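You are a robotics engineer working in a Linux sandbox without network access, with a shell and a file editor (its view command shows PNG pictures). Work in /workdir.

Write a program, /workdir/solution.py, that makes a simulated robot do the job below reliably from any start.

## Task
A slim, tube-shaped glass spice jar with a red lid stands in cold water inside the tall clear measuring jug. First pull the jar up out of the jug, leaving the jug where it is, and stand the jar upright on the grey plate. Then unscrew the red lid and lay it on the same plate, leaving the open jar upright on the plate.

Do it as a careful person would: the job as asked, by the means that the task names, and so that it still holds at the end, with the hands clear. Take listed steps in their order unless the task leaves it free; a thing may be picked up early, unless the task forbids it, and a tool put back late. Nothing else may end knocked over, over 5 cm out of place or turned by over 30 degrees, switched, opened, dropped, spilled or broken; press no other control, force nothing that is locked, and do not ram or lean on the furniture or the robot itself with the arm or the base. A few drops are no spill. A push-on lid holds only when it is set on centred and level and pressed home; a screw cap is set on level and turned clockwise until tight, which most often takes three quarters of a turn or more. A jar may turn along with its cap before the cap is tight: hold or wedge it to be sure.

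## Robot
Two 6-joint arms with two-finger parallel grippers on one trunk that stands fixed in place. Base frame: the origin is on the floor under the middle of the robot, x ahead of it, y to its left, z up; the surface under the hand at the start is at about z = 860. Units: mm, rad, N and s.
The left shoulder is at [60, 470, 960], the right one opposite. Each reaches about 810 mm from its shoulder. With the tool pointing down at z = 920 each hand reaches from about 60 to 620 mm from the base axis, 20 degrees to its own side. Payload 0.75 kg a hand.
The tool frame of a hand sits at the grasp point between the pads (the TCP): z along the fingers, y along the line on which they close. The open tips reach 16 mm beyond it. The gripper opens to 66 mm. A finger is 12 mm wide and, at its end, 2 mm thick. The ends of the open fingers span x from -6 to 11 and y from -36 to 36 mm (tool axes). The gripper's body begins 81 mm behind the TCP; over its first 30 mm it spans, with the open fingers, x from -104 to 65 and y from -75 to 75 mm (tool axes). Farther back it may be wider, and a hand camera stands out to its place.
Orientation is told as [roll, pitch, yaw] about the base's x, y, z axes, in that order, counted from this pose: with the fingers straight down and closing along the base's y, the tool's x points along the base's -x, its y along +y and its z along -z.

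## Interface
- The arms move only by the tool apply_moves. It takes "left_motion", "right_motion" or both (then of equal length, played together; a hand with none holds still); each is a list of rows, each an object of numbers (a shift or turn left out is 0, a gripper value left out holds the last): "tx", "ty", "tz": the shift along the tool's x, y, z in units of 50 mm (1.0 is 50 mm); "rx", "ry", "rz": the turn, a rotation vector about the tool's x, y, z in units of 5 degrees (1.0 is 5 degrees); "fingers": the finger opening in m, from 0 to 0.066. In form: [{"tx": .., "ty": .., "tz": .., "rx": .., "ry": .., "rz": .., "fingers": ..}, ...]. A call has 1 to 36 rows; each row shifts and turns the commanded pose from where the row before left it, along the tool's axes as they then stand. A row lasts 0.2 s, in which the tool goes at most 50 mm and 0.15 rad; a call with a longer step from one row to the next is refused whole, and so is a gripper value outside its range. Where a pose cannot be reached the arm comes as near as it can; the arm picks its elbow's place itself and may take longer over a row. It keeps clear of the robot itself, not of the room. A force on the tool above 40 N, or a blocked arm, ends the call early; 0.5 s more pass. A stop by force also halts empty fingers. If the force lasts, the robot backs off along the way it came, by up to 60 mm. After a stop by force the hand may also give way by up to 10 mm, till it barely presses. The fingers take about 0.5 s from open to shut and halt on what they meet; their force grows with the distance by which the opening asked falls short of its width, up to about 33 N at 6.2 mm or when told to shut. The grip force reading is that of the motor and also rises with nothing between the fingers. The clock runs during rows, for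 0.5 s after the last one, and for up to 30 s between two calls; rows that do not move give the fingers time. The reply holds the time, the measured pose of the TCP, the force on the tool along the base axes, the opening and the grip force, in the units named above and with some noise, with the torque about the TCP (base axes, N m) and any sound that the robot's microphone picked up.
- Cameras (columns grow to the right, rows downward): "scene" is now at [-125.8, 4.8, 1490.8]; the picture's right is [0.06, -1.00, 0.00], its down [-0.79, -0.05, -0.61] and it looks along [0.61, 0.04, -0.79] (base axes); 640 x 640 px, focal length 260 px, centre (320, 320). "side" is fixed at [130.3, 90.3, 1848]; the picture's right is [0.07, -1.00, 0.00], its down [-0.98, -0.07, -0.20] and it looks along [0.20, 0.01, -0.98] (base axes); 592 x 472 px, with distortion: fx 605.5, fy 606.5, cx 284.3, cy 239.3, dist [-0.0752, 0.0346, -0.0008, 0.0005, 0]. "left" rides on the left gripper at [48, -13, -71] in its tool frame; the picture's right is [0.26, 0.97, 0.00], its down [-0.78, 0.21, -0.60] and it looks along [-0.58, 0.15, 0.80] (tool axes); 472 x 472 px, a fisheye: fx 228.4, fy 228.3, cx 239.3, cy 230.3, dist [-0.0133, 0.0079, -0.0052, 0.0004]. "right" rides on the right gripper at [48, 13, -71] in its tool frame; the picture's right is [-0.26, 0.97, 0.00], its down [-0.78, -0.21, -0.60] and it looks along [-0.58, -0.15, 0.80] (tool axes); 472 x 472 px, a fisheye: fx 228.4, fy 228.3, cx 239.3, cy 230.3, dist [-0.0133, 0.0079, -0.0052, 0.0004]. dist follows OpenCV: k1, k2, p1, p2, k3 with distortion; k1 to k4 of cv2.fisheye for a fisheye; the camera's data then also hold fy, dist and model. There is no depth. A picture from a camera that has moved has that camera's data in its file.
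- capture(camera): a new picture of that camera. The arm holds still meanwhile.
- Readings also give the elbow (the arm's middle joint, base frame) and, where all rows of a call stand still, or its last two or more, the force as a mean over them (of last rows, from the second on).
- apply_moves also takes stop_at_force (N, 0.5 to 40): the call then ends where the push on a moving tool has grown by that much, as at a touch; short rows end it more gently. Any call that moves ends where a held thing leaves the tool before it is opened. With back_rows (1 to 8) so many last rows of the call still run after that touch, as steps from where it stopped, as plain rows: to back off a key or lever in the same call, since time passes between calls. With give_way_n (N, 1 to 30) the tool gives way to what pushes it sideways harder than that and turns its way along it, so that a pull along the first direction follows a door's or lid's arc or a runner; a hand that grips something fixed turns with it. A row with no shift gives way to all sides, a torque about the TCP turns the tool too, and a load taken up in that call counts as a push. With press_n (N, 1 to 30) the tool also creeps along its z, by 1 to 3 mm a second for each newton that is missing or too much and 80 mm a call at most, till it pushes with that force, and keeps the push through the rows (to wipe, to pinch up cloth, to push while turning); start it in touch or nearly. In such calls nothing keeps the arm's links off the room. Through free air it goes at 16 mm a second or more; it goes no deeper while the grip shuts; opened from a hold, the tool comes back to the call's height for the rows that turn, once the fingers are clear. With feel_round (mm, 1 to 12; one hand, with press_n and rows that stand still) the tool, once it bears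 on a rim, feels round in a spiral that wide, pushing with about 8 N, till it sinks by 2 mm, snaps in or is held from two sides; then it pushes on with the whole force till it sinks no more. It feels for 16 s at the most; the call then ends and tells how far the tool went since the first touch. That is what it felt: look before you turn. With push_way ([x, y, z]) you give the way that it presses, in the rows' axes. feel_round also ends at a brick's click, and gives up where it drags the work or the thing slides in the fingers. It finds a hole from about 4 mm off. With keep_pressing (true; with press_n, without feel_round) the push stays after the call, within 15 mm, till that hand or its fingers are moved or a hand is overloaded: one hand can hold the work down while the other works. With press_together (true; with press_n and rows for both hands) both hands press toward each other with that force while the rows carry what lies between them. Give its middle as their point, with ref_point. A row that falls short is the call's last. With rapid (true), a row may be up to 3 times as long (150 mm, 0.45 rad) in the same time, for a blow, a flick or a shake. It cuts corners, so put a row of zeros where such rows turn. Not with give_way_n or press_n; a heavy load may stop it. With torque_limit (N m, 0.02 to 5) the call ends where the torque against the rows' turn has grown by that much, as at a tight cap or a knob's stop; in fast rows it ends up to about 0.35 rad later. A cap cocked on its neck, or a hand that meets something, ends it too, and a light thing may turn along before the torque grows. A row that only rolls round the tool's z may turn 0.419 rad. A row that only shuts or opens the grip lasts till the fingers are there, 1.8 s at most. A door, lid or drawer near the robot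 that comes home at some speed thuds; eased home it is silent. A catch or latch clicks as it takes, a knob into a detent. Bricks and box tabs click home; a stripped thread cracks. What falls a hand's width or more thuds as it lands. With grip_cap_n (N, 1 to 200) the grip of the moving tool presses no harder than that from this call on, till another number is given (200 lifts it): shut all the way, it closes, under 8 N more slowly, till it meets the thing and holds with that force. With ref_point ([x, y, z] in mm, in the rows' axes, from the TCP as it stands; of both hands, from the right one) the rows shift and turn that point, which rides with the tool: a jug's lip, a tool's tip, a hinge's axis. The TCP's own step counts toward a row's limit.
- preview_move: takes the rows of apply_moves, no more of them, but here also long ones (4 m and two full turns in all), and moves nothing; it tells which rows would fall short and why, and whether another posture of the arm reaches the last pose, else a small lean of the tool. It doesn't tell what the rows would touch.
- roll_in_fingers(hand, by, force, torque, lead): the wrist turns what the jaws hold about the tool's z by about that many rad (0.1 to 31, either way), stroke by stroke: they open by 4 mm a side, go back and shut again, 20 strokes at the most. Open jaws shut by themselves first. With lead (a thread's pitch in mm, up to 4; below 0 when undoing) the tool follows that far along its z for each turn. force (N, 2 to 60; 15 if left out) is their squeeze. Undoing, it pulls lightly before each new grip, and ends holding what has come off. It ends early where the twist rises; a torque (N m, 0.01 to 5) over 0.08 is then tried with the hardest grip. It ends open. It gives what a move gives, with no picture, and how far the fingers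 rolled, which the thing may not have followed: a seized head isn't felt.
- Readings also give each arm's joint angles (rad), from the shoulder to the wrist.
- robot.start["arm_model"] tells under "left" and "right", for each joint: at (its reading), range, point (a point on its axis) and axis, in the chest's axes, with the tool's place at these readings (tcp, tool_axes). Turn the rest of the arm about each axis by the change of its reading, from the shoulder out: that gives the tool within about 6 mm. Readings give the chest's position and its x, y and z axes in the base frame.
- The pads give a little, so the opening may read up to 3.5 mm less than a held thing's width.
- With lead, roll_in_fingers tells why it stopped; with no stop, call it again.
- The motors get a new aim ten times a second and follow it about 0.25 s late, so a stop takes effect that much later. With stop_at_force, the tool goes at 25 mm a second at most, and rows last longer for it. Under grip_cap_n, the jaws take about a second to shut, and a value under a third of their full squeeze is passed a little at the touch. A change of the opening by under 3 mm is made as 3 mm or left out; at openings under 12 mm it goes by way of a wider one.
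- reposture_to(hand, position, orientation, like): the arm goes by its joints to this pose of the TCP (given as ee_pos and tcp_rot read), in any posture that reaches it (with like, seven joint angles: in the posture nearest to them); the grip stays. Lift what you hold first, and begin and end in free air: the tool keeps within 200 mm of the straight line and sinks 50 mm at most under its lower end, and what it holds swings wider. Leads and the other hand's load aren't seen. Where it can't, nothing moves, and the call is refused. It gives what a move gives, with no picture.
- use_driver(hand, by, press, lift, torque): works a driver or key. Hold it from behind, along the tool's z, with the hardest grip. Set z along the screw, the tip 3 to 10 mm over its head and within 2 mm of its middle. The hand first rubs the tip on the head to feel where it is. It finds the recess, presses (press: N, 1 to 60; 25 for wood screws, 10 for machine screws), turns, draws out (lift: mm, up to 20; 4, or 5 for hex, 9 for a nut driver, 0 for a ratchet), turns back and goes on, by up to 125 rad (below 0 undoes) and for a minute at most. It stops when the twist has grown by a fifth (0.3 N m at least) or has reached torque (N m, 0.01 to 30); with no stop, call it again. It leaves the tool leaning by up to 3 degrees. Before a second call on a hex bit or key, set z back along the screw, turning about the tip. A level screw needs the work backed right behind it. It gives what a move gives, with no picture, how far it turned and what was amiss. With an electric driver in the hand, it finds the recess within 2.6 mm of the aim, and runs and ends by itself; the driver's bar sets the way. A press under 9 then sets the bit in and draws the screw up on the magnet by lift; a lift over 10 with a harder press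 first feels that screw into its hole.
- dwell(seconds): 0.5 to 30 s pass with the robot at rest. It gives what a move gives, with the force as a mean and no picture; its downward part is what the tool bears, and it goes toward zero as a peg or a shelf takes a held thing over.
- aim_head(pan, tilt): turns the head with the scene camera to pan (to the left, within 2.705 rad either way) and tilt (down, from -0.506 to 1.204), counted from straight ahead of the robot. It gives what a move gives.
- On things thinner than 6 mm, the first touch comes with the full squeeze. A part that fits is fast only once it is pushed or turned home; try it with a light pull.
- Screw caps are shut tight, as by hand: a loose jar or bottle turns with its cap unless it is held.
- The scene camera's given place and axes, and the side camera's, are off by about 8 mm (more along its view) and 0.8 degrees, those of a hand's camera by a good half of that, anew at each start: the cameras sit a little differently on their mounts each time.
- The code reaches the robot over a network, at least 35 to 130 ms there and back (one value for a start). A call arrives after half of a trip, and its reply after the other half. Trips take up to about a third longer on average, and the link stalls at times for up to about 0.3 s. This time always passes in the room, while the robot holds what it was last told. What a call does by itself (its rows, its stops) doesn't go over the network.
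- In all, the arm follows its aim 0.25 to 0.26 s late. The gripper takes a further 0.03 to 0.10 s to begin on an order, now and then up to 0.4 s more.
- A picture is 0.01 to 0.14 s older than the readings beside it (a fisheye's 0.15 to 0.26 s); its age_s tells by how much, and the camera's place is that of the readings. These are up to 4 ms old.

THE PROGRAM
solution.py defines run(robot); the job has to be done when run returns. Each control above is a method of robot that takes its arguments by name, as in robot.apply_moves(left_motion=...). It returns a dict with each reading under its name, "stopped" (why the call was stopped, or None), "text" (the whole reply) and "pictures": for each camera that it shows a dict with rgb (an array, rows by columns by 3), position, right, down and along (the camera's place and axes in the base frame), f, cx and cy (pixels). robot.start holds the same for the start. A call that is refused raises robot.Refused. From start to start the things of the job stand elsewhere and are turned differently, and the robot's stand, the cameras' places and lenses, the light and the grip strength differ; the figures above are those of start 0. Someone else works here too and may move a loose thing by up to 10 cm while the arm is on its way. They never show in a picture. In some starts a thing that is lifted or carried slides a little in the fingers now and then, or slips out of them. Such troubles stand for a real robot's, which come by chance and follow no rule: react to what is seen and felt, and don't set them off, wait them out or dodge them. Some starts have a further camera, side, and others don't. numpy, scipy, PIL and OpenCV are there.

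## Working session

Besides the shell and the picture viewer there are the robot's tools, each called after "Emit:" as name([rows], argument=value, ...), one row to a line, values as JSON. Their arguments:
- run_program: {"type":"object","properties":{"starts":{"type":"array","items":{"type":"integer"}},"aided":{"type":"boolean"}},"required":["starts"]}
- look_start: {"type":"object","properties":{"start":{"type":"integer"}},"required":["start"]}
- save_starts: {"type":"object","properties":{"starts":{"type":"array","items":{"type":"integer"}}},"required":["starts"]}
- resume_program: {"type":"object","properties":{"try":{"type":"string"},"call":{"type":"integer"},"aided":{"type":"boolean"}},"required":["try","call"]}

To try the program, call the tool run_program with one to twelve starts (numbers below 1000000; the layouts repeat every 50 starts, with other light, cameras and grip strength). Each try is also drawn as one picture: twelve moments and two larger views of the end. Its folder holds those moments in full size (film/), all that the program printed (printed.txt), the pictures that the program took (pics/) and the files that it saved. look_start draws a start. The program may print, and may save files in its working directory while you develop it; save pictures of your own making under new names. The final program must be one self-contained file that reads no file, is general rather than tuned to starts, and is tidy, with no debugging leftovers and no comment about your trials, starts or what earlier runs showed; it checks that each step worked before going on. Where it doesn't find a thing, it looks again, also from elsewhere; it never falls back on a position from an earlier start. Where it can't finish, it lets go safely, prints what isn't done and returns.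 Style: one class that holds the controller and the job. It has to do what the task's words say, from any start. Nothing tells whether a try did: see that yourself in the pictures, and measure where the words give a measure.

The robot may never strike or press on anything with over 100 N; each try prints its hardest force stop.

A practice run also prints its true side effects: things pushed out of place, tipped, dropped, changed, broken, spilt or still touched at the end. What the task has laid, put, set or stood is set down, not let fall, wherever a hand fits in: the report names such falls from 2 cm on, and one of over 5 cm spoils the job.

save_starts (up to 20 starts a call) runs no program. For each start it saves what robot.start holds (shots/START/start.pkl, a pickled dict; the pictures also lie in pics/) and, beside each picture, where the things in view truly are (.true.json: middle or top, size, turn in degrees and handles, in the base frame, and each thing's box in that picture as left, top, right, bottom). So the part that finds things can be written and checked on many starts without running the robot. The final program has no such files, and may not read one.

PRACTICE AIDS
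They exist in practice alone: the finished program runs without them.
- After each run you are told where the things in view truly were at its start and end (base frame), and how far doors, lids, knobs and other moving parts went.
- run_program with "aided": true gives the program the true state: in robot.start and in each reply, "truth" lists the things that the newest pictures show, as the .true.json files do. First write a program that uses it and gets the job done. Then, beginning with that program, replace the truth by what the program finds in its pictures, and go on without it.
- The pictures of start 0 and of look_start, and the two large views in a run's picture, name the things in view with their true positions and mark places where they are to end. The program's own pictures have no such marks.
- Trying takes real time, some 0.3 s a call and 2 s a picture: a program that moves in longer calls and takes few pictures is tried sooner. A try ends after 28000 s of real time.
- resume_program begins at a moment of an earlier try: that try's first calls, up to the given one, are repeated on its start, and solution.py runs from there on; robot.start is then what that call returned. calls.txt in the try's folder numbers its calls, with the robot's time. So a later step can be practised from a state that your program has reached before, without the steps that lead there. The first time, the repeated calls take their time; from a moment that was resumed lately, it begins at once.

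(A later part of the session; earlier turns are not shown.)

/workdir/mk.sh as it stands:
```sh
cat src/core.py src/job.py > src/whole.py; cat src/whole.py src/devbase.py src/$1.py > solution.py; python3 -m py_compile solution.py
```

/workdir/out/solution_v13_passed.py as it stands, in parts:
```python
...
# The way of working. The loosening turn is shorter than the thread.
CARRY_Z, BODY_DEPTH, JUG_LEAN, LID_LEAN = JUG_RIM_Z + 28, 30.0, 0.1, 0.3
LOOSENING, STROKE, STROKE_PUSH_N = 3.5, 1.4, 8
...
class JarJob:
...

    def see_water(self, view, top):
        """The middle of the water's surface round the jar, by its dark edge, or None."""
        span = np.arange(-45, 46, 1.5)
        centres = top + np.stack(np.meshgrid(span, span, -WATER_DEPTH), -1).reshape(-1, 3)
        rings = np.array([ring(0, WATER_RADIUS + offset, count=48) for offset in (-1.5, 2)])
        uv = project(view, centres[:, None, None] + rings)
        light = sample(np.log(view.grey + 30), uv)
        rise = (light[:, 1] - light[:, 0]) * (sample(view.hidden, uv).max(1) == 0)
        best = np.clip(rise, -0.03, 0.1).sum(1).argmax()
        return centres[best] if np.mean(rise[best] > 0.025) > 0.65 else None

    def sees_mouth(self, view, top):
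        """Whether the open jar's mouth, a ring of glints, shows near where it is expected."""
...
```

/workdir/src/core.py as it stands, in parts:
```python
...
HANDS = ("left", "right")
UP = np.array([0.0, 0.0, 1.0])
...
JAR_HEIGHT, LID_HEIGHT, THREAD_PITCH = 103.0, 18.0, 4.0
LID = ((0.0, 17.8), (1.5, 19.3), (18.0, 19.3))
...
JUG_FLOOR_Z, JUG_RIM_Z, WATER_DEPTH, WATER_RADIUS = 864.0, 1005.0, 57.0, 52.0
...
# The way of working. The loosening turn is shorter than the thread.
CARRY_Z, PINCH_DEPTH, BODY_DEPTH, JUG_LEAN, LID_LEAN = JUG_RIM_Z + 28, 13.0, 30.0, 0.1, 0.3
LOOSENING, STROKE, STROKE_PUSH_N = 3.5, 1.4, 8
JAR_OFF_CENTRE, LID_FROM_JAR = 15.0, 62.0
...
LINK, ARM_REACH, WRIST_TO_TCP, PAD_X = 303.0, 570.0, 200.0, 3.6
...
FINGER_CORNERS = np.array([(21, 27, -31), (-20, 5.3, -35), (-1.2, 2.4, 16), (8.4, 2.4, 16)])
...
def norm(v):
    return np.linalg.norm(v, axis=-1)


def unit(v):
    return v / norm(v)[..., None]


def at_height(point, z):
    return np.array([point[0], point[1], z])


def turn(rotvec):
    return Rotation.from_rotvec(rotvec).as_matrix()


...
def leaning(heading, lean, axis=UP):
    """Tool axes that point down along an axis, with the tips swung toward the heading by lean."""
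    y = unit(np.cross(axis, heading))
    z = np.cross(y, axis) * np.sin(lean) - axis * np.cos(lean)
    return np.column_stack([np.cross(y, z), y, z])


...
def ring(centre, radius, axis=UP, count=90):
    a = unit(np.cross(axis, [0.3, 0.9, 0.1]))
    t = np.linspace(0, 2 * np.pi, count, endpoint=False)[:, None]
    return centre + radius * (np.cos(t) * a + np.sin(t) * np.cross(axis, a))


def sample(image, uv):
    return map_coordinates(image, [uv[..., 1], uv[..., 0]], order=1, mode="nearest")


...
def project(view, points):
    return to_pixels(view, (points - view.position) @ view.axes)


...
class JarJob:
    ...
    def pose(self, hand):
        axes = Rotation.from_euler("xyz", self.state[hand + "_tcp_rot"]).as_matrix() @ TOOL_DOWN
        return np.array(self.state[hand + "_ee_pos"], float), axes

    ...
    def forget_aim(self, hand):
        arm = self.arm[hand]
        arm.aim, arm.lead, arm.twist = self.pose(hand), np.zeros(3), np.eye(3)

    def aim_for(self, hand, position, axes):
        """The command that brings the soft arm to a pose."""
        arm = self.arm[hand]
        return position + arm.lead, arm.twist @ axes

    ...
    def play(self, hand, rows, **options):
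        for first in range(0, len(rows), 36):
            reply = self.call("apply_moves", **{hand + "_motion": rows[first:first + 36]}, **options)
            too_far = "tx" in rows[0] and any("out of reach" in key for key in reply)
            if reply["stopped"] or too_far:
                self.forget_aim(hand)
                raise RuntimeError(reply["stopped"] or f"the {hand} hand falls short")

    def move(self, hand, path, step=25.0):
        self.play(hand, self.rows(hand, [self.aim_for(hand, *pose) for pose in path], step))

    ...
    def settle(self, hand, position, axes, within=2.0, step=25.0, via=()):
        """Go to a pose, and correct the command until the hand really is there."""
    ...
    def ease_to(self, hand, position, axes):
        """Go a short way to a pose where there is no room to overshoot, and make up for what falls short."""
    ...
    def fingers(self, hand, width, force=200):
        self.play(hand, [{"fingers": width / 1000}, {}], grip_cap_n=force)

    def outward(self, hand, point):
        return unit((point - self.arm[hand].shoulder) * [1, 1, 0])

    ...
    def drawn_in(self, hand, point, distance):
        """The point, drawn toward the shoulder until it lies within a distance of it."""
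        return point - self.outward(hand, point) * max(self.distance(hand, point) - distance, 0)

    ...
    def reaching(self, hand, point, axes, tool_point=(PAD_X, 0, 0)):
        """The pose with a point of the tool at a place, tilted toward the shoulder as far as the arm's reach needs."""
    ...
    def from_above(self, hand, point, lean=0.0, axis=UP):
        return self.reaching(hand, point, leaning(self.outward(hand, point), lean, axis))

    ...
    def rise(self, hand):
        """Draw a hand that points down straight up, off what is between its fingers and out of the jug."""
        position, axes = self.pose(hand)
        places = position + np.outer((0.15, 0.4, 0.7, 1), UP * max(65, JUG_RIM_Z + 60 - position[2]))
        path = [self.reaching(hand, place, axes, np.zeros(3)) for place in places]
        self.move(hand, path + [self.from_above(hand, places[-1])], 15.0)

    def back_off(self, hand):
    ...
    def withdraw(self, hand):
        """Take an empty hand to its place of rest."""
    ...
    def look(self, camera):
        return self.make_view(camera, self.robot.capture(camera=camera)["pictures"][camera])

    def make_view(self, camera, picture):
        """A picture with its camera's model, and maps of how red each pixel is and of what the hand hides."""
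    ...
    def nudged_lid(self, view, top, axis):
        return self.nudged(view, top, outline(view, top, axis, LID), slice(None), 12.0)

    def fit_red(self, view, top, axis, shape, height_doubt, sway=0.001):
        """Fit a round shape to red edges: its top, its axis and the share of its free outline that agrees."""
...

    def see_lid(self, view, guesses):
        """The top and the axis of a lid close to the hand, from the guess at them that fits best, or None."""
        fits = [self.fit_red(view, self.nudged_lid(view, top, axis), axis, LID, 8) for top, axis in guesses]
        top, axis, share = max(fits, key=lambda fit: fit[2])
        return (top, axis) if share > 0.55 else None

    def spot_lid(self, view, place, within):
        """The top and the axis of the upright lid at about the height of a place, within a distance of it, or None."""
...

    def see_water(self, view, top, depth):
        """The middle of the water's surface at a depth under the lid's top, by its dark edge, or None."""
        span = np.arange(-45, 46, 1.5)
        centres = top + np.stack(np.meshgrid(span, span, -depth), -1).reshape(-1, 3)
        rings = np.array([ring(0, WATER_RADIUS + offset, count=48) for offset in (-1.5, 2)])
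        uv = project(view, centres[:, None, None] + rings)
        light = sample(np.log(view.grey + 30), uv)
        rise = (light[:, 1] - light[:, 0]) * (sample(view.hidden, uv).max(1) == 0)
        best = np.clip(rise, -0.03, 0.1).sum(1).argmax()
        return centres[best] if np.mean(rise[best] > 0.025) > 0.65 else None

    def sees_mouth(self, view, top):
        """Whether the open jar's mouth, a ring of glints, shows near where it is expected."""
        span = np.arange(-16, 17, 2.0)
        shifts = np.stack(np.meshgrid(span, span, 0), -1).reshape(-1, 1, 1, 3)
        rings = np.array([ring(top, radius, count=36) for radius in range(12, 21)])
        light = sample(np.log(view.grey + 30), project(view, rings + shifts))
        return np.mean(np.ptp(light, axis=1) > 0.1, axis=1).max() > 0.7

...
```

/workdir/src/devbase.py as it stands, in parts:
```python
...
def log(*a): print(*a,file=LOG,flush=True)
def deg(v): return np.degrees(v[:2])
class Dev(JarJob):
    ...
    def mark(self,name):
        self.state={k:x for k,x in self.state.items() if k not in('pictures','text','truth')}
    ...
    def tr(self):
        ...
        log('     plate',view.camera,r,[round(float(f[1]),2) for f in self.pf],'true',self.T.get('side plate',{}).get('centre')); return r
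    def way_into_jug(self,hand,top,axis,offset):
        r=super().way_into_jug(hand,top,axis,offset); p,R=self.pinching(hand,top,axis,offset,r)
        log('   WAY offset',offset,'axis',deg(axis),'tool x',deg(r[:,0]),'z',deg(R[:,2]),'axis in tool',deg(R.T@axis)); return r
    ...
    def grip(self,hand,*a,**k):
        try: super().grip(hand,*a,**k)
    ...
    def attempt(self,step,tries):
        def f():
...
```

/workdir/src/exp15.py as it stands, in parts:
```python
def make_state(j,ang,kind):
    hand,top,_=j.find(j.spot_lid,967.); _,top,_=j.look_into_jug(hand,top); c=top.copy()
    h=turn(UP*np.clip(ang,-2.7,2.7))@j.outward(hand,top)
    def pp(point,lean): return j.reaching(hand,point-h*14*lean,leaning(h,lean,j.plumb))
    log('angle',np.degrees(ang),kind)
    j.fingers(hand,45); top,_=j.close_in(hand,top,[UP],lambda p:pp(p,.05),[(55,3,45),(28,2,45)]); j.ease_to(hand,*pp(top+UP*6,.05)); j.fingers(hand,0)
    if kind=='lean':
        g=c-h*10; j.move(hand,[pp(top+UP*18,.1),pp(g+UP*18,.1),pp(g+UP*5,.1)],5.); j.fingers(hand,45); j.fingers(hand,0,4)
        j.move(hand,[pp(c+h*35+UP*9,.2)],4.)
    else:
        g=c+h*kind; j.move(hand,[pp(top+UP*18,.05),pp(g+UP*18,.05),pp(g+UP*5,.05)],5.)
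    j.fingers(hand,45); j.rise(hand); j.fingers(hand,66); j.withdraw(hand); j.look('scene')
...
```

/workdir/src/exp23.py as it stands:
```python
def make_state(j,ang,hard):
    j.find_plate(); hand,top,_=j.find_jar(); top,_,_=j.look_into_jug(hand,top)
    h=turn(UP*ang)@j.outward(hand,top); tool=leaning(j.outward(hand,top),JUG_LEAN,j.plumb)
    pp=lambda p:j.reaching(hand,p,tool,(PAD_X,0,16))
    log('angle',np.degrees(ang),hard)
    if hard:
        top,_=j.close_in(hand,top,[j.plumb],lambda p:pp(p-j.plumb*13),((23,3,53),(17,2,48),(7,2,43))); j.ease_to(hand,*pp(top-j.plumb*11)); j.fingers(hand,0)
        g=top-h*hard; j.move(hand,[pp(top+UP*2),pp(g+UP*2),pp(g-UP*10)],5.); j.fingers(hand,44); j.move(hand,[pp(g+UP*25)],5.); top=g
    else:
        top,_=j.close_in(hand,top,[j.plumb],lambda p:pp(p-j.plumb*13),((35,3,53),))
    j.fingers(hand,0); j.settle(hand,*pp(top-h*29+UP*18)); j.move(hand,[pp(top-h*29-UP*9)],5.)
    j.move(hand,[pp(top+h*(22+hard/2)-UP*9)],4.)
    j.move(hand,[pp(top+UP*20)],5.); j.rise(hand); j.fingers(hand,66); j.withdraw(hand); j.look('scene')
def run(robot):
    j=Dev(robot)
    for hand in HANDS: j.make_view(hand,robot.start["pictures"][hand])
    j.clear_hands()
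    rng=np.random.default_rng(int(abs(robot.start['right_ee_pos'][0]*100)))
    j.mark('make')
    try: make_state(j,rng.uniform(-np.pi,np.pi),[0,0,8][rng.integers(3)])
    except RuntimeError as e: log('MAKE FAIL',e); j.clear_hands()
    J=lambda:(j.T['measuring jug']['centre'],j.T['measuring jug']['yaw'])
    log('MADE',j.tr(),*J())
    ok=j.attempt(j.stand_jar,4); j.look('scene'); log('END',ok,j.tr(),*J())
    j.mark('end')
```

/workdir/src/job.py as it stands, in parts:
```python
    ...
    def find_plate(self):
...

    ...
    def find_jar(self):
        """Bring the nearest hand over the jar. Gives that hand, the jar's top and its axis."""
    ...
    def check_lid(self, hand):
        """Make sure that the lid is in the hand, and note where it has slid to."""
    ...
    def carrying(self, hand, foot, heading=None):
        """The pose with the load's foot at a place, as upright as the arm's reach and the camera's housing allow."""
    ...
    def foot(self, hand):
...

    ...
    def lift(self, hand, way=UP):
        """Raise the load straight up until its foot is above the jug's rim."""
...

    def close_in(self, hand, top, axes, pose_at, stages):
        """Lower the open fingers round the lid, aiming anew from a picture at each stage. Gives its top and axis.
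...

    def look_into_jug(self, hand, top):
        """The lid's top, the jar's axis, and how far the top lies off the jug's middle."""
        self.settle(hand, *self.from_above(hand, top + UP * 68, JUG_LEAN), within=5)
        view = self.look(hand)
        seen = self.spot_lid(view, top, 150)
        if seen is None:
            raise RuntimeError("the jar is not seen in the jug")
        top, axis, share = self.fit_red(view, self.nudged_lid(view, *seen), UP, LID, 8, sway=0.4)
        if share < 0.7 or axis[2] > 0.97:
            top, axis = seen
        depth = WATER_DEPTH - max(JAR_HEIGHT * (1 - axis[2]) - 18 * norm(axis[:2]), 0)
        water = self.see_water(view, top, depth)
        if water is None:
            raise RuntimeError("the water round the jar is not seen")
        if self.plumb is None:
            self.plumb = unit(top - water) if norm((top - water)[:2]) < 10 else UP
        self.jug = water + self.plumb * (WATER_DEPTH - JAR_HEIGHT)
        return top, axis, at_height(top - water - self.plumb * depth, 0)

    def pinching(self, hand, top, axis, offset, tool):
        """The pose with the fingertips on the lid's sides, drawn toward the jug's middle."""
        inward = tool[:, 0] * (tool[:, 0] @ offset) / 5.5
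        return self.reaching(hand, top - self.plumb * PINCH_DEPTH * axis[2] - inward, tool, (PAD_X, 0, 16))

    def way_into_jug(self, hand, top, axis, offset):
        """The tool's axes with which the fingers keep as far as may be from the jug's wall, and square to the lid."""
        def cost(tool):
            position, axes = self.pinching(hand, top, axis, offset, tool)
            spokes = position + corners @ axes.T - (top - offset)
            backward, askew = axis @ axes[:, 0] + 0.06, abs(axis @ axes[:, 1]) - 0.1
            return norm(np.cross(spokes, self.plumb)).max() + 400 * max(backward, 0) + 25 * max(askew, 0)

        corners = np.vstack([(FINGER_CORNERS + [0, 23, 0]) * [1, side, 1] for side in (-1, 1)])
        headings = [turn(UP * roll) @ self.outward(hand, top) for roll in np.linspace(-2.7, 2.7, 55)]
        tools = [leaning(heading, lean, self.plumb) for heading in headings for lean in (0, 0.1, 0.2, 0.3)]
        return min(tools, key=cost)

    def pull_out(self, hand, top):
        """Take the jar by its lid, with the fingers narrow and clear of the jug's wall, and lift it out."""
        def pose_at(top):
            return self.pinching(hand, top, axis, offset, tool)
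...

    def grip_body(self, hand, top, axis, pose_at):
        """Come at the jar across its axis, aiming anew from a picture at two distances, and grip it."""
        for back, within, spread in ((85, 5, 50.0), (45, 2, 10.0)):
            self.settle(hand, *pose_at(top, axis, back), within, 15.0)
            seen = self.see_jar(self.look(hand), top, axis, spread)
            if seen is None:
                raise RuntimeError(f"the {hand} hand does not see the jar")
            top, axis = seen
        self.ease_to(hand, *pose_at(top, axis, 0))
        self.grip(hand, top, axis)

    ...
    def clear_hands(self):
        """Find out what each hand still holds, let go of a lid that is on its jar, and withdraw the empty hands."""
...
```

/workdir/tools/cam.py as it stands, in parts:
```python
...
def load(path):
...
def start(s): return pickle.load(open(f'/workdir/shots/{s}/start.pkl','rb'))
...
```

```bash
cd /workdir && python3 - <<'E'
c=open('src/core.py').read(); j=open('src/job.py').read()
def rep(s,a,b):
    assert s.count(a)==1,(s.count(a),a); return s.replace(a,b)
a=c.index('    def see_water'); b=c.index('    def sees_mouth')
c=c[:a]+'''    def see_water(self, view, top):
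        """The middle of the water's surface round the jar, by the free part of its dark edge, or None."""
        span = np.arange(-45, 46, 1.5)
        centres = top + np.stack(np.meshgrid(span, span, -WATER_DEPTH), -1).reshape(-1, 3)
        rings = np.array([ring(0, WATER_RADIUS + offset, count=48) for offset in (-1.5, 2)])
        uv = project(view, centres[:, None, None] + rings)
        light, free = sample(np.log(view.grey + 30), uv), sample(view.hidden + (view.red > 0.2), uv).max(1) == 0
        rise = (light[:, 1] - light[:, 0]) * free
        best = np.clip(rise, -0.03, 0.1).sum(1).argmax()
        return centres[best] if np.sum(rise[best] > 0.025) > 0.55 * max(free[best].sum(), 32) else None

'''+c[b:]
c=rep(c,'''    def see_lid(self, view, guesses):
        """The top and the axis of a lid close to the hand, from the guess at them that fits best, or None."""
        fits = [self.fit_red(view, self.nudged_lid(view, top, axis), axis, LID, 8) for top, axis in guesses]
''','''    def see_lid(self, view, guesses, sway=0.001):
        """The top and the axis of a lid close to the hand, from the guess at them that fits best, or None."""
        fits = [self.fit_red(view, self.nudged_lid(view, top, axis), axis, LID, 8, sway) for top, axis in guesses]
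''')
c=rep(c,'''        self.move(hand, path + [self.from_above(hand, places[-1])], 15.0)
''','''        self.move(hand, path + [self.from_above(hand, self.drawn_in(hand, places[-1], 600))], 15.0)
''')
a=j.index('    def look_into_jug'); b=j.index('    def grip_body')
j=j[:a]+'''    def look_into_jug(self, hand, top):
        """The lid's top, and how far that lies off the jug's middle."""
        self.settle(hand, *self.from_above(hand, top + UP * 68, JUG_LEAN), within=5)
        view = self.look(hand)
        seen = self.spot_lid(view, top, 150)
        water = seen and self.see_water(view, seen[0])
        if water is None:
            raise RuntimeError("the jar is not seen in the jug")
        top = seen[0]
        if self.plumb is None:
            self.plumb = unit(top - water) if norm((top - water)[:2]) < 10 else UP
        self.jug = water + self.plumb * (WATER_DEPTH - JAR_HEIGHT)
        return top, at_height(top - water - self.plumb * WATER_DEPTH, 0)

    def pinching(self, hand, top, offset, tool):
        """The pose with the tips on the sides of the lid in the jug, drawn a little toward the jug's middle."""
        inward = tool[:, 0] * (tool[:, 0] @ offset) / 7
        return self.reaching(hand, top + self.plumb * (2.5 + 5 * abs(tool[:, 0] @ self.plumb)) - inward, tool)

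    def way_into_jug(self, hand, top, offset):
        """The tool's axes with which the fingers keep as far as may be from the jug's wall, and square to the lid."""
        def cost(tool):
            position, axes = self.reaching(hand, top, tool)
            spokes = position + corners @ axes.T - (top - offset)
            backward, askew = self.plumb @ axes[:, 0] + 0.06, abs(self.plumb @ axes[:, 1]) - 0.1
            return norm(np.cross(spokes, self.plumb)).max() + 400 * max(backward, 0) + 25 * max(askew, 0)

        corners = np.vstack([(FINGER_CORNERS + [0, 23, 0]) * [1, side, 1] for side in (-1, 1)])
        headings = [turn(UP * roll) @ self.outward(hand, top) for roll in np.linspace(-2.7, 2.7, 55)]
        tools = [leaning(heading, lean, self.plumb) for heading in headings for lean in (0, 0.1, 0.2, 0.3)]
        return min(tools, key=cost)

    def draw_upright(self, hand, top, axis, heading):
        """Tip the jar that leans on the jug's wall back onto its foot, with the shut tips pressed on its lid."""
        def pose_at(share, height=0):
            point = pivot + turn(spin * share) @ (top - downhill * 7 - pivot) + self.plumb * height
            return self.reaching(hand, point, leaning(heading, 0.25 * (1 - share), self.plumb), (7, 0, 16))

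        spin = np.cross(axis, self.plumb)
        downhill = unit(np.cross(axis, spin))
        pivot = top - axis * JAR_HEIGHT + downhill * 19
        self.fingers(hand, 0)
        self.settle(hand, *pose_at(0, 18), step=10.0)
        self.move(hand, [pose_at(0, 3)], 5.0)
        rows = self.rows(hand, [self.aim_for(hand, *pose_at(share, 3)) for share in np.linspace(0.1, 0.9, 9)], 3.5)
        self.play(hand, [{}] * 5 + rows, press_n=TIPPING_PUSH_N, push_way=(-self.pose(hand)[1][2]).tolist())
        self.forget_aim(hand)
        self.rise(hand)
        self.fingers(hand, 66)

    def upright_in_jug(self, hand, top):
        """The lid's top once the jar stands upright, its offset from the jug's middle and the tool's axes to take it.

        The lid's outline tells its tilt only to a camera that the jar leans away from.
        """
        for _ in range(4):
            top, offset = self.look_into_jug(hand, top)
            if norm(offset) < 6:
                return top, offset, leaning(self.outward(hand, top), JUG_LEAN, self.plumb)
            tool = self.way_into_jug(hand, top, offset)
            high = at_height(top, JUG_RIM_Z + 60)
            self.move(hand, [self.from_above(hand, high), self.reaching(hand, high, tool)])
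            self.settle(hand, *self.reaching(hand, high - UP * 30, tool), within=4)
            guesses = [(top, unit(self.plumb + unit(offset) * slope)) for slope in (0, 0.45, 0.9)]
            seen = self.see_lid(self.look(hand), guesses, sway=0.2)
            if seen is None:
                raise RuntimeError("the lid is not where it was")
            if norm(offset) < 22 or (seen[1] - self.plumb) @ unit(offset) < 0.2:
                return seen[0], offset, tool
            self.draw_upright(hand, *seen, np.cross(tool[:, 1], self.plumb))
            top = self.jug + self.plumb * JAR_HEIGHT
        raise RuntimeError("the jar keeps leaning on the jug's wall")

    def pull_out(self, hand, top):
        """Take the jar by its lid, with the fingers narrow and clear of the jug's wall, and lift it out."""
        def pose_at(point):
            return self.reaching(hand, point - tool[:, 0] * (tool[:, 0] @ offset) / 7, tool)

        top, offset, tool = self.upright_in_jug(hand, top)
        centred, near_wall = ((26, 3, 53), (20, 2, 48), (10, 2, 43)), ((62, 3, 46), (32, 2, 46), (23, 1.5, 46))
        top, axis = self.close_in(hand, top, [self.plumb], pose_at, centred if norm(offset) < 6 else near_wall)
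        self.ease_to(hand, *pose_at(top + self.plumb * (2.5 + 5 * abs(tool[:, 0] @ self.plumb))))
        self.grip(hand, top, axis, widest=40.5)
        self.check_lid(hand)
        if self.arm[hand].load[0][2] > 7.5:
            self.arm[hand].load = None
            raise RuntimeError("the fingers have too little of the lid")
        self.lift(hand, unit(self.plumb - offset / 200))
        self.move(hand, [self.carrying(hand, self.foot(hand))])
        self.check_lid(hand)

'''+j[b:]
a=j.index('    def pinching'); b=j.index('    def way_into_jug'); j=j[:a]+j[b:]
c=rep(c,'CARRY_Z, PINCH_DEPTH, BODY_DEPTH, JUG_LEAN, LID_LEAN = JUG_RIM_Z + 28, 13.0, 30.0, 0.1, 0.3','CARRY_Z, BODY_DEPTH, JUG_LEAN, LID_LEAN = JUG_RIM_Z + 28, 30.0, 0.1, 0.3')
c=rep(c,'LOOSENING, STROKE, STROKE_PUSH_N = 3.5, 1.4, 8','LOOSENING, STROKE, STROKE_PUSH_N, TIPPING_PUSH_N = 3.5, 1.4, 8, 3')
open('src/core.py','w').write(c); open('src/job.py','w').write(j)
d=open('src/devbase.py').read()
a=d.index('    def way_into_jug'); b=d.index('    def see_water')
d=d[:a]+'''    def way_into_jug(self,hand,top,offset):
        r=super().way_into_jug(hand,top,offset); p,R=self.reaching(hand,top,r)
        log('   WAY offset',offset[:2],'tool x',deg(r[:,0]),'z',deg(R[:,2])); return r
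    def draw_upright(self,hand,top,axis,h):
        log('   DRAW',top,deg(axis),self.tr()); super().draw_upright(hand,top,axis,h); self.look('scene'); log('   DRAWN',self.tr(),self.T['measuring jug']['centre'],self.T['measuring jug']['yaw'])
'''+d[b:]
open('src/devbase.py','w').write(d)
e=open('src/exp23.py').read()
e=rep(e,'top,_,_=j.look_into_jug','top,_=j.look_into_jug'); e=rep(e,'(22+hard/2)','(12+hard*.8)')
e=rep(e,"ok=j.attempt(j.stand_jar,4)","ok=j.attempt(j.fetch_jar,4)")
open('src/exp23.py','w').write(e)
import numpy as np
ax=np.array([.5,0,.866]); print(np.cross(ax,np.cross(ax,[0,0,1.])))
E
sh mk.sh exp23; cat > tools/lean.sh <<'E'
for d in runs/$1_start*; do echo "== $d"; grep -h "MADE\|MAKE\|WAY\|DRAW\|UNFIN\|STOP\|^END" $d/log.txt | sed 's/rel 0 //; s/ y-\?[0-9]* | jar.* y-\?[0-9]*//; s/  */ /g' | cut -c1-${2:-130}; done
E
```

```text
[ 0.433  0.    -0.25 ]
```

Emit:
run_program(starts=[5011,5032,5033,5038,5040,5027], aided=true)

```text
start 5011: the program ran to its end; ended at 110 s after 64 calls; force stops 0; side effects: saffron jar/cap is still touched; picture: runs/081_start5011/film.png
truly, at the start (base frame, mm): saffron jar middle [440.0, 62.0, 914.0], turned -90.0 degrees; side plate middle [398.0, -212.0, 870.0], turned 110.0 degrees; lid middle [440.0, 62.0, 958.0], turned -90.0 degrees; measuring jug middle [455.0, 62.0, 932.0], turned 0.0 degrees; utensil drawer middle [513.0, 60.0, 742.0], slid to 0.0 (shut 0.0, open 340.0)
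truly, at the end (base frame, mm): saffron jar middle [431.0, 72.0, 1078.0], turned -87.0 degrees; side plate middle [398.0, -212.0, 870.0], turned 110.0 degrees; lid middle [422.0, 80.0, 1121.0], turned -87.0 degrees; measuring jug middle [454.0, 62.0, 932.0], turned 0.0 degrees; dish of chopped pistachios middle [650.0, 200.0, 875.0], turned -90.0 degrees; pinch bowl middle [713.0, -11.0, 881.0], turned -90.0 degrees; utensil drawer middle [513.0, 60.0, 742.0], slid to 0.0 (shut 0.0, open 340.0); pestle middle [630.0, 362.0, 879.0], turned -82.0 degrees; fluted ramekin middle [787.0, 20.0, 879.0], turned -90.0 degrees; ramekin of semolina middle [770.0, 210.0, 883.0], turned -90.0 degrees
truly, parts that move: utensil drawer slides from 0 (shut) to 340 (open) mm: 0 at the start, 0 to 0 on the way, 0 at the end

start 5032: the program ran to its end; ended at 113 s after 66 calls; force stops 0; side effects: saffron jar/cap is still touched; picture: runs/081_start5032/film.png
truly, at the start (base frame, mm): saffron jar middle [440.0, 118.0, 914.0], turned -90.0 degrees; side plate middle [416.0, -208.0, 870.0], turned 124.0 degrees; lid middle [440.0, 118.0, 958.0], turned -90.0 degrees; measuring jug middle [455.0, 118.0, 932.0], turned 0.0 degrees; utensil drawer middle [513.0, 110.0, 742.0], slid to 0.0 (shut 0.0, open 340.0)
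truly, at the end (base frame, mm): saffron jar middle [417.0, 120.0, 1076.0], turned -102.0 degrees; side plate middle [416.0, -208.0, 870.0], turned 124.0 degrees; lid middle [411.0, 128.0, 1120.0], turned -102.0 degrees; measuring jug middle [441.0, 116.0, 932.0], turned -9.0 degrees; dish of chopped pistachios middle [650.0, 250.0, 875.0], turned -90.0 degrees; utensil drawer middle [513.0, 110.0, 742.0], slid to 0.0 (shut 0.0, open 340.0); pinch bowl middle [713.0, 39.0, 881.0], turned -90.0 degrees; pestle middle [630.0, 418.0, 879.0], turned -82.0 degrees
truly, parts that move: utensil drawer slides from 0 (shut) to 340 (open) mm: 0 at the start, 0 to 0 on the way, 0 at the end

start 5033: the program ran to its end; ended at 135 s after 77 calls; force stops 0; side effects: saffron jar/cap is still touched; picture: runs/081_start5033/film.png
truly, at the start (base frame, mm): saffron jar middle [440.0, 153.0, 914.0], turned -90.0 degrees; side plate middle [399.0, -61.0, 870.0], turned 133.0 degrees; lid middle [440.0, 153.0, 958.0], turned -90.0 degrees; measuring jug middle [455.0, 153.0, 932.0], turned 0.0 degrees; dish of chopped pistachios middle [650.0, 300.0, 875.0], turned -90.0 degrees; utensil drawer middle [513.0, 160.0, 742.0], slid to 0.0 (shut 0.0, open 340.0); pestle middle [630.0, 453.0, 879.0], turned -82.0 degrees
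truly, at the end (base frame, mm): saffron jar middle [433.0, 161.0, 1075.0], turned 40.0 degrees; side plate middle [399.0, -61.0, 870.0], turned 133.0 degrees; lid middle [429.0, 163.0, 1120.0], turned 40.0 degrees; measuring jug middle [454.0, 153.0, 932.0], turned 0.0 degrees; dish of chopped pistachios middle [650.0, 300.0, 875.0], turned -90.0 degrees; pinch bowl middle [713.0, 89.0, 881.0], turned -90.0 degrees; utensil drawer middle [513.0, 160.0, 742.0], slid to 0.0 (shut 0.0, open 340.0); pestle middle [630.0, 453.0, 879.0], turned -82.0 degrees; fluted ramekin middle [787.0, 120.0, 879.0], turned -90.0 degrees; ramekin of semolina middle [770.0, 310.0, 883.0], turned -90.0 degrees
truly, parts that move: utensil drawer slides from 0 (shut) to 340 (open) mm: 0 at the start, 0 to 0 on the way, 0 at the end

start 5038: the program ran to its end; ended at 112 s after 66 calls; force stops 0; side effects: saffron jar/cap is still touched; picture: runs/081_start5038/film.png
truly, at the start (base frame, mm): saffron jar middle [440.0, 116.0, 914.0], turned -90.0 degrees; side plate middle [426.0, -213.0, 870.0], turned -103.0 degrees; lid middle [440.0, 116.0, 958.0], turned -90.0 degrees; measuring jug middle [455.0, 116.0, 932.0], turned 0.0 degrees; utensil drawer middle [513.0, 110.0, 742.0], slid to 0.0 (shut 0.0, open 340.0); dish of chopped pistachios middle [650.0, 250.0, 875.0], turned -90.0 degrees; pestle middle [630.0, 416.0, 879.0], turned -82.0 degrees
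truly, at the end (base frame, mm): saffron jar middle [425.0, 118.0, 1072.0], turned 37.0 degrees; side plate middle [426.0, -213.0, 870.0], turned -103.0 degrees; lid middle [421.0, 124.0, 1116.0], turned 37.0 degrees; measuring jug middle [455.0, 116.0, 932.0], turned 0.0 degrees; dish of chopped pistachios middle [650.0, 250.0, 875.0], turned -90.0 degrees; pinch bowl middle [713.0, 39.0, 881.0], turned -90.0 degrees; utensil drawer middle [513.0, 110.0, 742.0], slid to 0.0 (shut 0.0, open 340.0); pestle middle [630.0, 416.0, 879.0], turned -82.0 degrees; fluted ramekin middle [787.0, 70.0, 879.0], turned -90.0 degrees; ramekin of semolina middle [770.0, 260.0, 883.0], turned -90.0 degrees
truly, parts that move: utensil drawer slides from 0 (shut) to 340 (open) mm: 0 at the start, 0 to 0 on the way, 0 at the end

start 5040: the program ran to its end; ended at 114 s after 66 calls; force stops 0; side effects: saffron jar/cap is still touched; picture: runs/081_start5040/film.png
truly, at the start (base frame, mm): saffron jar middle [490.0, 201.0, 914.0], turned -90.0 degrees; side plate middle [473.0, -148.0, 870.0], turned -3.0 degrees; lid middle [490.0, 201.0, 958.0], turned -90.0 degrees; measuring jug middle [505.0, 201.0, 932.0], turned 0.0 degrees
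truly, at the end (base frame, mm): saffron jar middle [482.0, 204.0, 1064.0], turned 133.0 degrees; side plate middle [473.0, -148.0, 870.0], turned -3.0 degrees; lid middle [476.0, 207.0, 1108.0], turned 133.0 degrees; measuring jug middle [504.0, 199.0, 932.0], turned 1.0 degrees; dish of chopped pistachios middle [700.0, 250.0, 875.0], turned -90.0 degrees; utensil drawer middle [563.0, 110.0, 742.0], slid to 0.0 (shut 0.0, open 340.0); pinch bowl middle [763.0, 39.0, 881.0], turned -90.0 degrees; ramekin of semolina middle [820.0, 260.0, 883.0], turned -90.0 degrees; pestle middle [680.0, 501.0, 879.0], turned -82.0 degrees
truly, parts that move: utensil drawer slides from 0 (shut) to 340 (open) mm: 0 at the start, 0 to 0 on the way, 0 at the end

start 5027: the program ran to its end; ended at 109 s after 63 calls; force stops 0; side effects: saffron jar/cap is still touched; picture: runs/081_start5027/film.png
truly, at the start (base frame, mm): saffron jar middle [440.0, 84.0, 914.0], turned -90.0 degrees; side plate middle [421.0, -270.0, 870.0], turned 74.0 degrees; lid middle [440.0, 84.0, 958.0], turned -90.0 degrees; measuring jug middle [455.0, 84.0, 932.0], turned 0.0 degrees; utensil drawer middle [513.0, 110.0, 742.0], slid to 0.0 (shut 0.0, open 340.0)
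truly, at the end (base frame, mm): saffron jar middle [426.0, 95.0, 1073.0], turned -85.0 degrees; side plate middle [421.0, -270.0, 870.0], turned 74.0 degrees; lid middle [418.0, 103.0, 1116.0], turned -85.0 degrees; measuring jug middle [453.0, 85.0, 932.0], turned 2.0 degrees; dish of chopped pistachios middle [650.0, 250.0, 875.0], turned -90.0 degrees; pinch bowl middle [713.0, 39.0, 881.0], turned -90.0 degrees; utensil drawer middle [513.0, 110.0, 742.0], slid to 0.0 (shut 0.0, open 340.0); pestle middle [630.0, 384.0, 879.0], turned -82.0 degrees; fluted ramekin middle [787.0, 70.0, 879.0], turned -90.0 degrees
truly, parts that move: utensil drawer slides from 0 (shut) to 340 (open) mm: 0 at the start, 0 to 0 on the way, 0 at the end
```

```bash
cd /workdir && sh tools/lean.sh 081
```

```text
== runs/081_start5011
MADE lid [403 62 957] t22 [454.0, 62.0, 932.0] 0.0
 WAY offset [-40.5 0. ] tool x [54.2 -7.4] z [-8.6 -7.6]
 DRAW [399.1 58.4 962.5] [-20. 1.4] lid [403 62 957] t22
 DRAWN lid [440 63 958] t0 [454.0, 62.0, 932.0] 0.0
END True lid [ 422 80 1121] t16 [454.0, 62.0, 932.0] 0.0
== runs/081_start5027
MADE lid [412 67 958] t21 [453.0, 85.0, 932.0] 2.0
 WAY offset [-24. -16.5] tool x [48.5 25.4] z [-11.4 -12. ]
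 DRAW [408.4 61.6 965.1] [-15.8 -11.5] lid [412 67 958] t21
 DRAWN lid [440 87 958] t0 [453.0, 85.0, 932.0] 2.0
END True lid [ 418 103 1116] t15 [453.0, 85.0, 932.0] 2.0
== runs/081_start5032
MADE lid [391 124 958] t21 [441.0, 116.0, 932.0] -9.0
 WAY offset [-36. 3.] tool x [54.7 -2.1] z [-16.9 3.8]
 DRAW [389.2 130.8 964.4] [-19.4 -1.6] lid [391 124 958] t21
 DRAWN lid [425 122 958] t0 [441.0, 116.0, 932.0] -9.0
END True lid [ 411 128 1120] t12 [441.0, 116.0, 932.0] -9.0
== runs/081_start5033
MADE lid [471 157 956] t25 [454.0, 153.0, 932.0] 0.0
 WAY offset [31.5 4.5] tool x [-54.2 -8.3] z [16.8 -0.6]
 DRAW [471.5 152.1 962.6] [23.8 6.1] lid [471 157 956] t25
 DRAWN lid [430 152 958] t0 [454.0, 153.0, 932.0] 0.0
 WAY offset [-7.5 -1.5] tool x [55.7 12. ] z [-5.6 -4.2]
END True lid [ 429 163 1120] t5 [454.0, 153.0, 932.0] 0.0
== runs/081_start5038
MADE lid [471 122 957] t24 [455.0, 116.0, 932.0] 0.0
 WAY offset [30. 6.] tool x [-52.2 -10. ] z [20.9 4.7]
 DRAW [476.3 115.2 964.6] [19. 2.] lid [471 122 957] t24
 DRAWN lid [432 115 958] t0 [455.0, 116.0, 932.0] 0.0
 WAY offset [-7.5 -1.5] tool x [56.4 9.9] z [-1.1 0.5]
END True lid [ 421 124 1116] t10 [455.0, 116.0, 932.0] 0.0
== runs/081_start5040
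MADE lid [497 168 957] t23 [504.0, 199.0, 932.0] 1.0
 WAY offset [ 9. -30.] tool x [-13.5 52.5] z [ 5.7 -17.8]
 DRAW [497.3 159.4 963.6] [ 6.9 -19.3] lid [497 168 957] t23
 DRAWN lid [489 204 958] t0 [504.0, 199.0, 932.0] 1.0
 WAY offset [-1.5 6. ] tool x [ 15.1 -55.1] z [-0. 4.]
END True lid [ 476 207 1108] t8 [504.0, 199.0, 932.0] 1.0
```

```bash
cd /workdir && cat > src/exp24.py <<'E'
def make_state(j,ang,hard,tip):
    j.find_plate(); hand,top,_=j.find_jar(); top,_=j.look_into_jug(hand,top)
    h=turn(UP*ang)@j.outward(hand,top); tool=leaning(j.outward(hand,top),JUG_LEAN,j.plumb)
    pp=lambda p:j.reaching(hand,p,tool,(PAD_X,0,16))
    log('MAKE angle',round(np.degrees(ang)),hard,tip)
    top,_=j.close_in(hand,top,[j.plumb],lambda p:pp(p-j.plumb*13),((23,3,53),(17,2,48),(10,2,43))); j.ease_to(hand,*pp(top-j.plumb*7)); j.fingers(hand,0)
    g=top-h*hard; j.move(hand,[pp(top+UP*6)],5.); j.ease_to(hand,*pp(g+UP*6)); j.move(hand,[pp(g-UP*4)],5.); j.fingers(hand,44); j.move(hand,[pp(g+UP*25)],5.)
    if tip:
        j.fingers(hand,0); j.settle(hand,*pp(g+UP*15)); j.move(hand,[pp(g+UP*3)],5.)
        rows=j.rows(hand,[j.aim_for(hand,*pp(g+h*40+UP*3))],4.)
        j.play(hand,[{}]*5+rows,press_n=3,push_way=(-j.pose(hand)[1][2]).tolist()); j.forget_aim(hand)
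    j.rise(hand); j.fingers(hand,66); j.withdraw(hand); j.look('scene')
def run(robot):
    j=Dev(robot)
    for hand in HANDS: j.make_view(hand,robot.start["pictures"][hand])
    j.clear_hands()
    rng=np.random.default_rng(int(abs(robot.start['right_ee_pos'][0]*100)))
    j.mark('make')
    try: make_state(j,rng.uniform(-np.pi,np.pi),*[(10,1),(16,1),(22,1),(22,1),(23,0)][rng.integers(5)])
    except RuntimeError as e: log('MAKE FAIL',e); j.clear_hands()
    J=lambda:(j.T['measuring jug']['centre'],j.T['measuring jug']['yaw'])
    log('MADE',j.tr(),*J())
    ok=j.attempt(j.fetch_jar,5); j.look('scene'); log('END',ok,j.tr(),*J())
    j.mark('end')
E
sh mk.sh exp24
```

```text
(no output)
```

Emit:
run_program(starts=[5111,5132,5133,5138,5140,5127,5123,5182], aided=true)

```text
start 5111: the program ran to its end; ended at 104 s after 65 calls; force stops 0; side effects: saffron jar/cap is still touched; picture: runs/082_start5111/film.png
truly, at the start (base frame, mm): saffron jar middle [440.0, 62.0, 914.0], turned -90.0 degrees; side plate middle [398.0, -212.0, 870.0], turned 110.0 degrees; lid middle [440.0, 62.0, 958.0], turned -90.0 degrees; measuring jug middle [455.0, 62.0, 932.0], turned 0.0 degrees; utensil drawer middle [513.0, 60.0, 742.0], slid to 0.0 (shut 0.0, open 340.0)
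truly, at the end (base frame, mm): saffron jar middle [439.0, 90.0, 1072.0], turned -167.0 degrees; side plate middle [398.0, -212.0, 870.0], turned 110.0 degrees; lid middle [431.0, 97.0, 1115.0], turned -167.0 degrees; measuring jug middle [460.0, 78.0, 932.0], turned -9.0 degrees; dish of chopped pistachios middle [650.0, 200.0, 875.0], turned -90.0 degrees; pinch bowl middle [713.0, -11.0, 881.0], turned -90.0 degrees; utensil drawer middle [513.0, 60.0, 742.0], slid to 0.0 (shut 0.0, open 340.0); pestle middle [630.0, 362.0, 879.0], turned -82.0 degrees; ramekin of semolina middle [770.0, 210.0, 883.0], turned -90.0 degrees; fluted ramekin middle [787.0, 20.0, 879.0], turned -90.0 degrees
truly, parts that move: utensil drawer slides from 0 (shut) to 340 (open) mm: 0 at the start, 0 to 0 on the way, 0 at the end

start 5132: the program ran to its end; ended at 521 s after 280 calls; force stops 0; side effects: saffron jar tipped; measuring jug was pushed out of place; measuring jug was to be left alone; picture: runs/082_start5132/film.png
truly, at the start (base frame, mm): saffron jar middle [440.0, 118.0, 914.0], turned -90.0 degrees; side plate middle [416.0, -208.0, 870.0], turned 124.0 degrees; lid middle [440.0, 118.0, 958.0], turned -90.0 degrees; measuring jug middle [455.0, 118.0, 932.0], turned 0.0 degrees; utensil drawer middle [513.0, 110.0, 742.0], slid to 0.0 (shut 0.0, open 340.0); dish of chopped pistachios middle [650.0, 250.0, 875.0], turned -90.0 degrees; pestle middle [630.0, 418.0, 879.0], turned -82.0 degrees
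truly, at the end (base frame, mm): side plate middle [416.0, -208.0, 870.0], turned 124.0 degrees; measuring jug middle [565.0, 555.0, 932.0], turned -42.0 degrees; pestle middle [630.0, 418.0, 879.0], turned -82.0 degrees
truly, parts that move: utensil drawer slides from 0 (shut) to 340 (open) mm: 0 at the start, 0 to 0 on the way, 0 at the end
Trouble in fetch_jar: the jar keeps leaning on the jug's wall
Trouble in fetch_jar: the jar keeps leaning on the jug's wall
Trouble in fetch_jar: the jar is not seen in the jug
Trouble in fetch_jar: the jar is not found
Trouble in fetch_jar: the jar is not found

start 5133: the program ran to its end; ended at 505 s after 279 calls; force stops 0; side effects: saffron jar tipped; measuring jug was pushed out of place; measuring jug was to be left alone; picture: runs/082_start5133/film.png
truly, at the start (base frame, mm): saffron jar middle [440.0, 153.0, 914.0], turned -90.0 degrees; side plate middle [399.0, -61.0, 870.0], turned 133.0 degrees; lid middle [440.0, 153.0, 958.0], turned -90.0 degrees; measuring jug middle [455.0, 153.0, 932.0], turned 0.0 degrees; dish of chopped pistachios middle [650.0, 300.0, 875.0], turned -90.0 degrees; utensil drawer middle [513.0, 160.0, 742.0], slid to 0.0 (shut 0.0, open 340.0); pestle middle [630.0, 453.0, 879.0], turned -82.0 degrees; pinch bowl middle [713.0, 89.0, 881.0], turned -90.0 degrees
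truly, at the end (base frame, mm): side plate middle [399.0, -61.0, 870.0], turned 133.0 degrees; lid middle [469.0, 525.0, 942.0], turned -157.0 degrees; measuring jug middle [500.0, 530.0, 932.0], turned -68.0 degrees; pestle middle [630.0, 453.0, 879.0], turned -82.0 degrees
truly, parts that move: utensil drawer slides from 0 (shut) to 340 (open) mm: 0 at the start, 0 to 0 on the way, 0 at the end
Trouble in fetch_jar: the jar keeps leaning on the jug's wall
Trouble in fetch_jar: the jar keeps leaning on the jug's wall
Trouble in fetch_jar: the jar is not found
Trouble in fetch_jar: the jar is not found
Trouble in fetch_jar: the jar is not found

start 5138: the program ran to its end; ended at 138 s after 83 calls; force stops 0; side effects: saffron jar/cap is still touched; picture: runs/082_start5138/film.png
truly, at the start (base frame, mm): saffron jar middle [440.0, 116.0, 914.0], turned -90.0 degrees; side plate middle [426.0, -213.0, 870.0], turned -103.0 degrees; lid middle [440.0, 116.0, 958.0], turned -90.0 degrees; measuring jug middle [455.0, 116.0, 932.0], turned 0.0 degrees; dish of chopped pistachios middle [650.0, 250.0, 875.0], turned -90.0 degrees; pestle middle [630.0, 416.0, 879.0], turned -82.0 degrees; utensil drawer middle [513.0, 110.0, 742.0], slid to 0.0 (shut 0.0, open 340.0)
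truly, at the end (base frame, mm): saffron jar middle [431.0, 119.0, 1069.0], turned -12.0 degrees; side plate middle [426.0, -213.0, 870.0], turned -103.0 degrees; lid middle [429.0, 122.0, 1113.0], turned -12.0 degrees; measuring jug middle [453.0, 115.0, 932.0], turned 0.0 degrees; dish of chopped pistachios middle [650.0, 250.0, 875.0], turned -90.0 degrees; pinch bowl middle [713.0, 39.0, 881.0], turned -90.0 degrees; utensil drawer middle [513.0, 110.0, 742.0], slid to 0.0 (shut 0.0, open 340.0); pestle middle [630.0, 416.0, 879.0], turned -82.0 degrees; fluted ramekin middle [787.0, 70.0, 879.0], turned -90.0 degrees; ramekin of semolina middle [770.0, 260.0, 883.0], turned -90.0 degrees
truly, parts that move: utensil drawer slides from 0 (shut) to 340 (open) mm: 0 at the start, 0 to 0 on the way, 0 at the end

start 5140: the program ran to its end; ended at 142 s after 85 calls; force stops 0; side effects: saffron jar/cap is still touched; picture: runs/082_start5140/film.png
truly, at the start (base frame, mm): saffron jar middle [490.0, 201.0, 914.0], turned -90.0 degrees; side plate middle [473.0, -148.0, 870.0], turned -3.0 degrees; lid middle [490.0, 201.0, 958.0], turned -90.0 degrees; measuring jug middle [505.0, 201.0, 932.0], turned 0.0 degrees
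truly, at the end (base frame, mm): saffron jar middle [474.0, 207.0, 1075.0], turned 18.0 degrees; side plate middle [473.0, -148.0, 870.0], turned -3.0 degrees; lid middle [470.0, 209.0, 1119.0], turned 18.0 degrees; measuring jug middle [501.0, 199.0, 932.0], turned 0.0 degrees; dish of chopped pistachios middle [700.0, 250.0, 875.0], turned -90.0 degrees; utensil drawer middle [563.0, 110.0, 742.0], slid to 0.0 (shut 0.0, open 340.0); pinch bowl middle [763.0, 39.0, 881.0], turned -90.0 degrees; pestle middle [680.0, 501.0, 879.0], turned -82.0 degrees; ramekin of semolina middle [820.0, 260.0, 883.0], turned -90.0 degrees
truly, parts that move: utensil drawer slides from 0 (shut) to 340 (open) mm: 0 at the start, 0 to 0 on the way, 0 at the end

start 5127: the program ran to its end; ended at 148 s after 86 calls; force stops 0; side effects: saffron jar/cap is still touched; picture: runs/082_start5127/film.png
truly, at the start (base frame, mm): saffron jar middle [440.0, 84.0, 914.0], turned -90.0 degrees; side plate middle [421.0, -270.0, 870.0], turned 74.0 degrees; lid middle [440.0, 84.0, 958.0], turned -90.0 degrees; measuring jug middle [455.0, 84.0, 932.0], turned 0.0 degrees; utensil drawer middle [513.0, 110.0, 742.0], slid to 0.0 (shut 0.0, open 340.0); dish of chopped pistachios middle [650.0, 250.0, 875.0], turned -90.0 degrees; pestle middle [630.0, 384.0, 879.0], turned -82.0 degrees
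truly, at the end (base frame, mm): saffron jar middle [435.0, 102.0, 1075.0], turned 171.0 degrees; side plate middle [421.0, -270.0, 870.0], turned 74.0 degrees; lid middle [428.0, 110.0, 1118.0], turned 171.0 degrees; measuring jug middle [457.0, 93.0, 932.0], turned -5.0 degrees; dish of chopped pistachios middle [650.0, 250.0, 875.0], turned -90.0 degrees; pinch bowl middle [713.0, 39.0, 881.0], turned -90.0 degrees; utensil drawer middle [513.0, 110.0, 742.0], slid to 0.0 (shut 0.0, open 340.0); pestle middle [630.0, 384.0, 879.0], turned -82.0 degrees; fluted ramekin middle [787.0, 70.0, 879.0], turned -90.0 degrees; ramekin of semolina middle [770.0, 260.0, 883.0], turned -90.0 degrees
truly, parts that move: utensil drawer slides from 0 (shut) to 340 (open) mm: 0 at the start, 0 to 0 on the way, 0 at the end

start 5123: the program ran to its end; ended at 98 s after 64 calls; force stops 0; side effects: saffron jar/cap is still touched; picture: runs/082_start5123/film.png
truly, at the start (base frame, mm): saffron jar middle [440.0, 65.0, 914.0], turned -90.0 degrees; side plate middle [387.0, -154.0, 870.0], turned -170.0 degrees; lid middle [440.0, 65.0, 958.0], turned -90.0 degrees; measuring jug middle [455.0, 65.0, 932.0], turned 0.0 degrees; utensil drawer middle [513.0, 60.0, 742.0], slid to 0.0 (shut 0.0, open 340.0); dish of chopped pistachios middle [650.0, 200.0, 875.0], turned -90.0 degrees
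truly, at the end (base frame, mm): saffron jar middle [389.0, 61.0, 1070.0], turned -20.0 degrees; side plate middle [387.0, -154.0, 870.0], turned -170.0 degrees; lid middle [386.0, 70.0, 1113.0], turned -20.0 degrees; measuring jug middle [433.0, 59.0, 932.0], turned 7.0 degrees; dish of chopped pistachios middle [650.0, 200.0, 875.0], turned -90.0 degrees; utensil drawer middle [513.0, 60.0, 742.0], slid to 0.0 (shut 0.0, open 340.0); pinch bowl middle [713.0, -11.0, 881.0], turned -90.0 degrees; pestle middle [630.0, 365.0, 879.0], turned -82.0 degrees
truly, parts that move: utensil drawer slides from 0 (shut) to 340 (open) mm: 0 at the start, 0 to 0 on the way, 0 at the end

start 5182: the program ran to its end; ended at 520 s after 252 calls; force stops 0; side effects: measuring jug was pushed out of place; pistachio dish was pushed out of place; saffron jar/cap is still touched; measuring jug was to be left alone; picture: runs/082_start5182/film.png
truly, at the start (base frame, mm): saffron jar middle [440.0, 118.0, 914.0], turned -90.0 degrees; side plate middle [416.0, -208.0, 870.0], turned 125.0 degrees; lid middle [440.0, 118.0, 958.0], turned -90.0 degrees; measuring jug middle [455.0, 118.0, 932.0], turned 0.0 degrees; utensil drawer middle [513.0, 110.0, 742.0], slid to 0.0 (shut 0.0, open 340.0); dish of chopped pistachios middle [650.0, 250.0, 875.0], turned -90.0 degrees; pestle middle [630.0, 418.0, 879.0], turned -82.0 degrees
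truly, at the end (base frame, mm): saffron jar middle [572.0, 274.0, 1073.0], turned -137.0 degrees; side plate middle [416.0, -208.0, 870.0], turned 125.0 degrees; lid middle [567.0, 276.0, 1117.0], turned -137.0 degrees; measuring jug middle [589.0, 272.0, 932.0], turned 15.0 degrees; dish of chopped pistachios middle [684.0, 321.0, 875.0], turned -110.0 degrees; pestle middle [630.0, 418.0, 879.0], turned -82.0 degrees; ramekin of semolina middle [770.0, 260.0, 883.0], turned -90.0 degrees; mortar middle [790.0, 450.0, 905.0], turned -90.0 degrees; pinch bowl middle [713.0, 39.0, 881.0], turned -90.0 degrees; fluted ramekin middle [787.0, 70.0, 879.0], turned -90.0 degrees; ramekin of gram flour middle [890.0, 270.0, 883.0], turned -90.0 degrees; utensil drawer middle [513.0, 110.0, 742.0], slid to 0.0 (shut 0.0, open 340.0)
truly, parts that move: utensil drawer slides from 0 (shut) to 340 (open) mm: 0 at the start, 0 to 0 on the way, 0 at the end; kitchen scale tare button slides from 0 (shut) to 2 (open) mm: -0 at the start, -0 to -0 on the way, -0 at the end
Trouble in fetch_jar: the jar keeps leaning on the jug's wall
Trouble in fetch_jar: the jar keeps leaning on the jug's wall
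Trouble in fetch_jar: the left arm is held up
Trouble in fetch_jar: the left arm is held up
```

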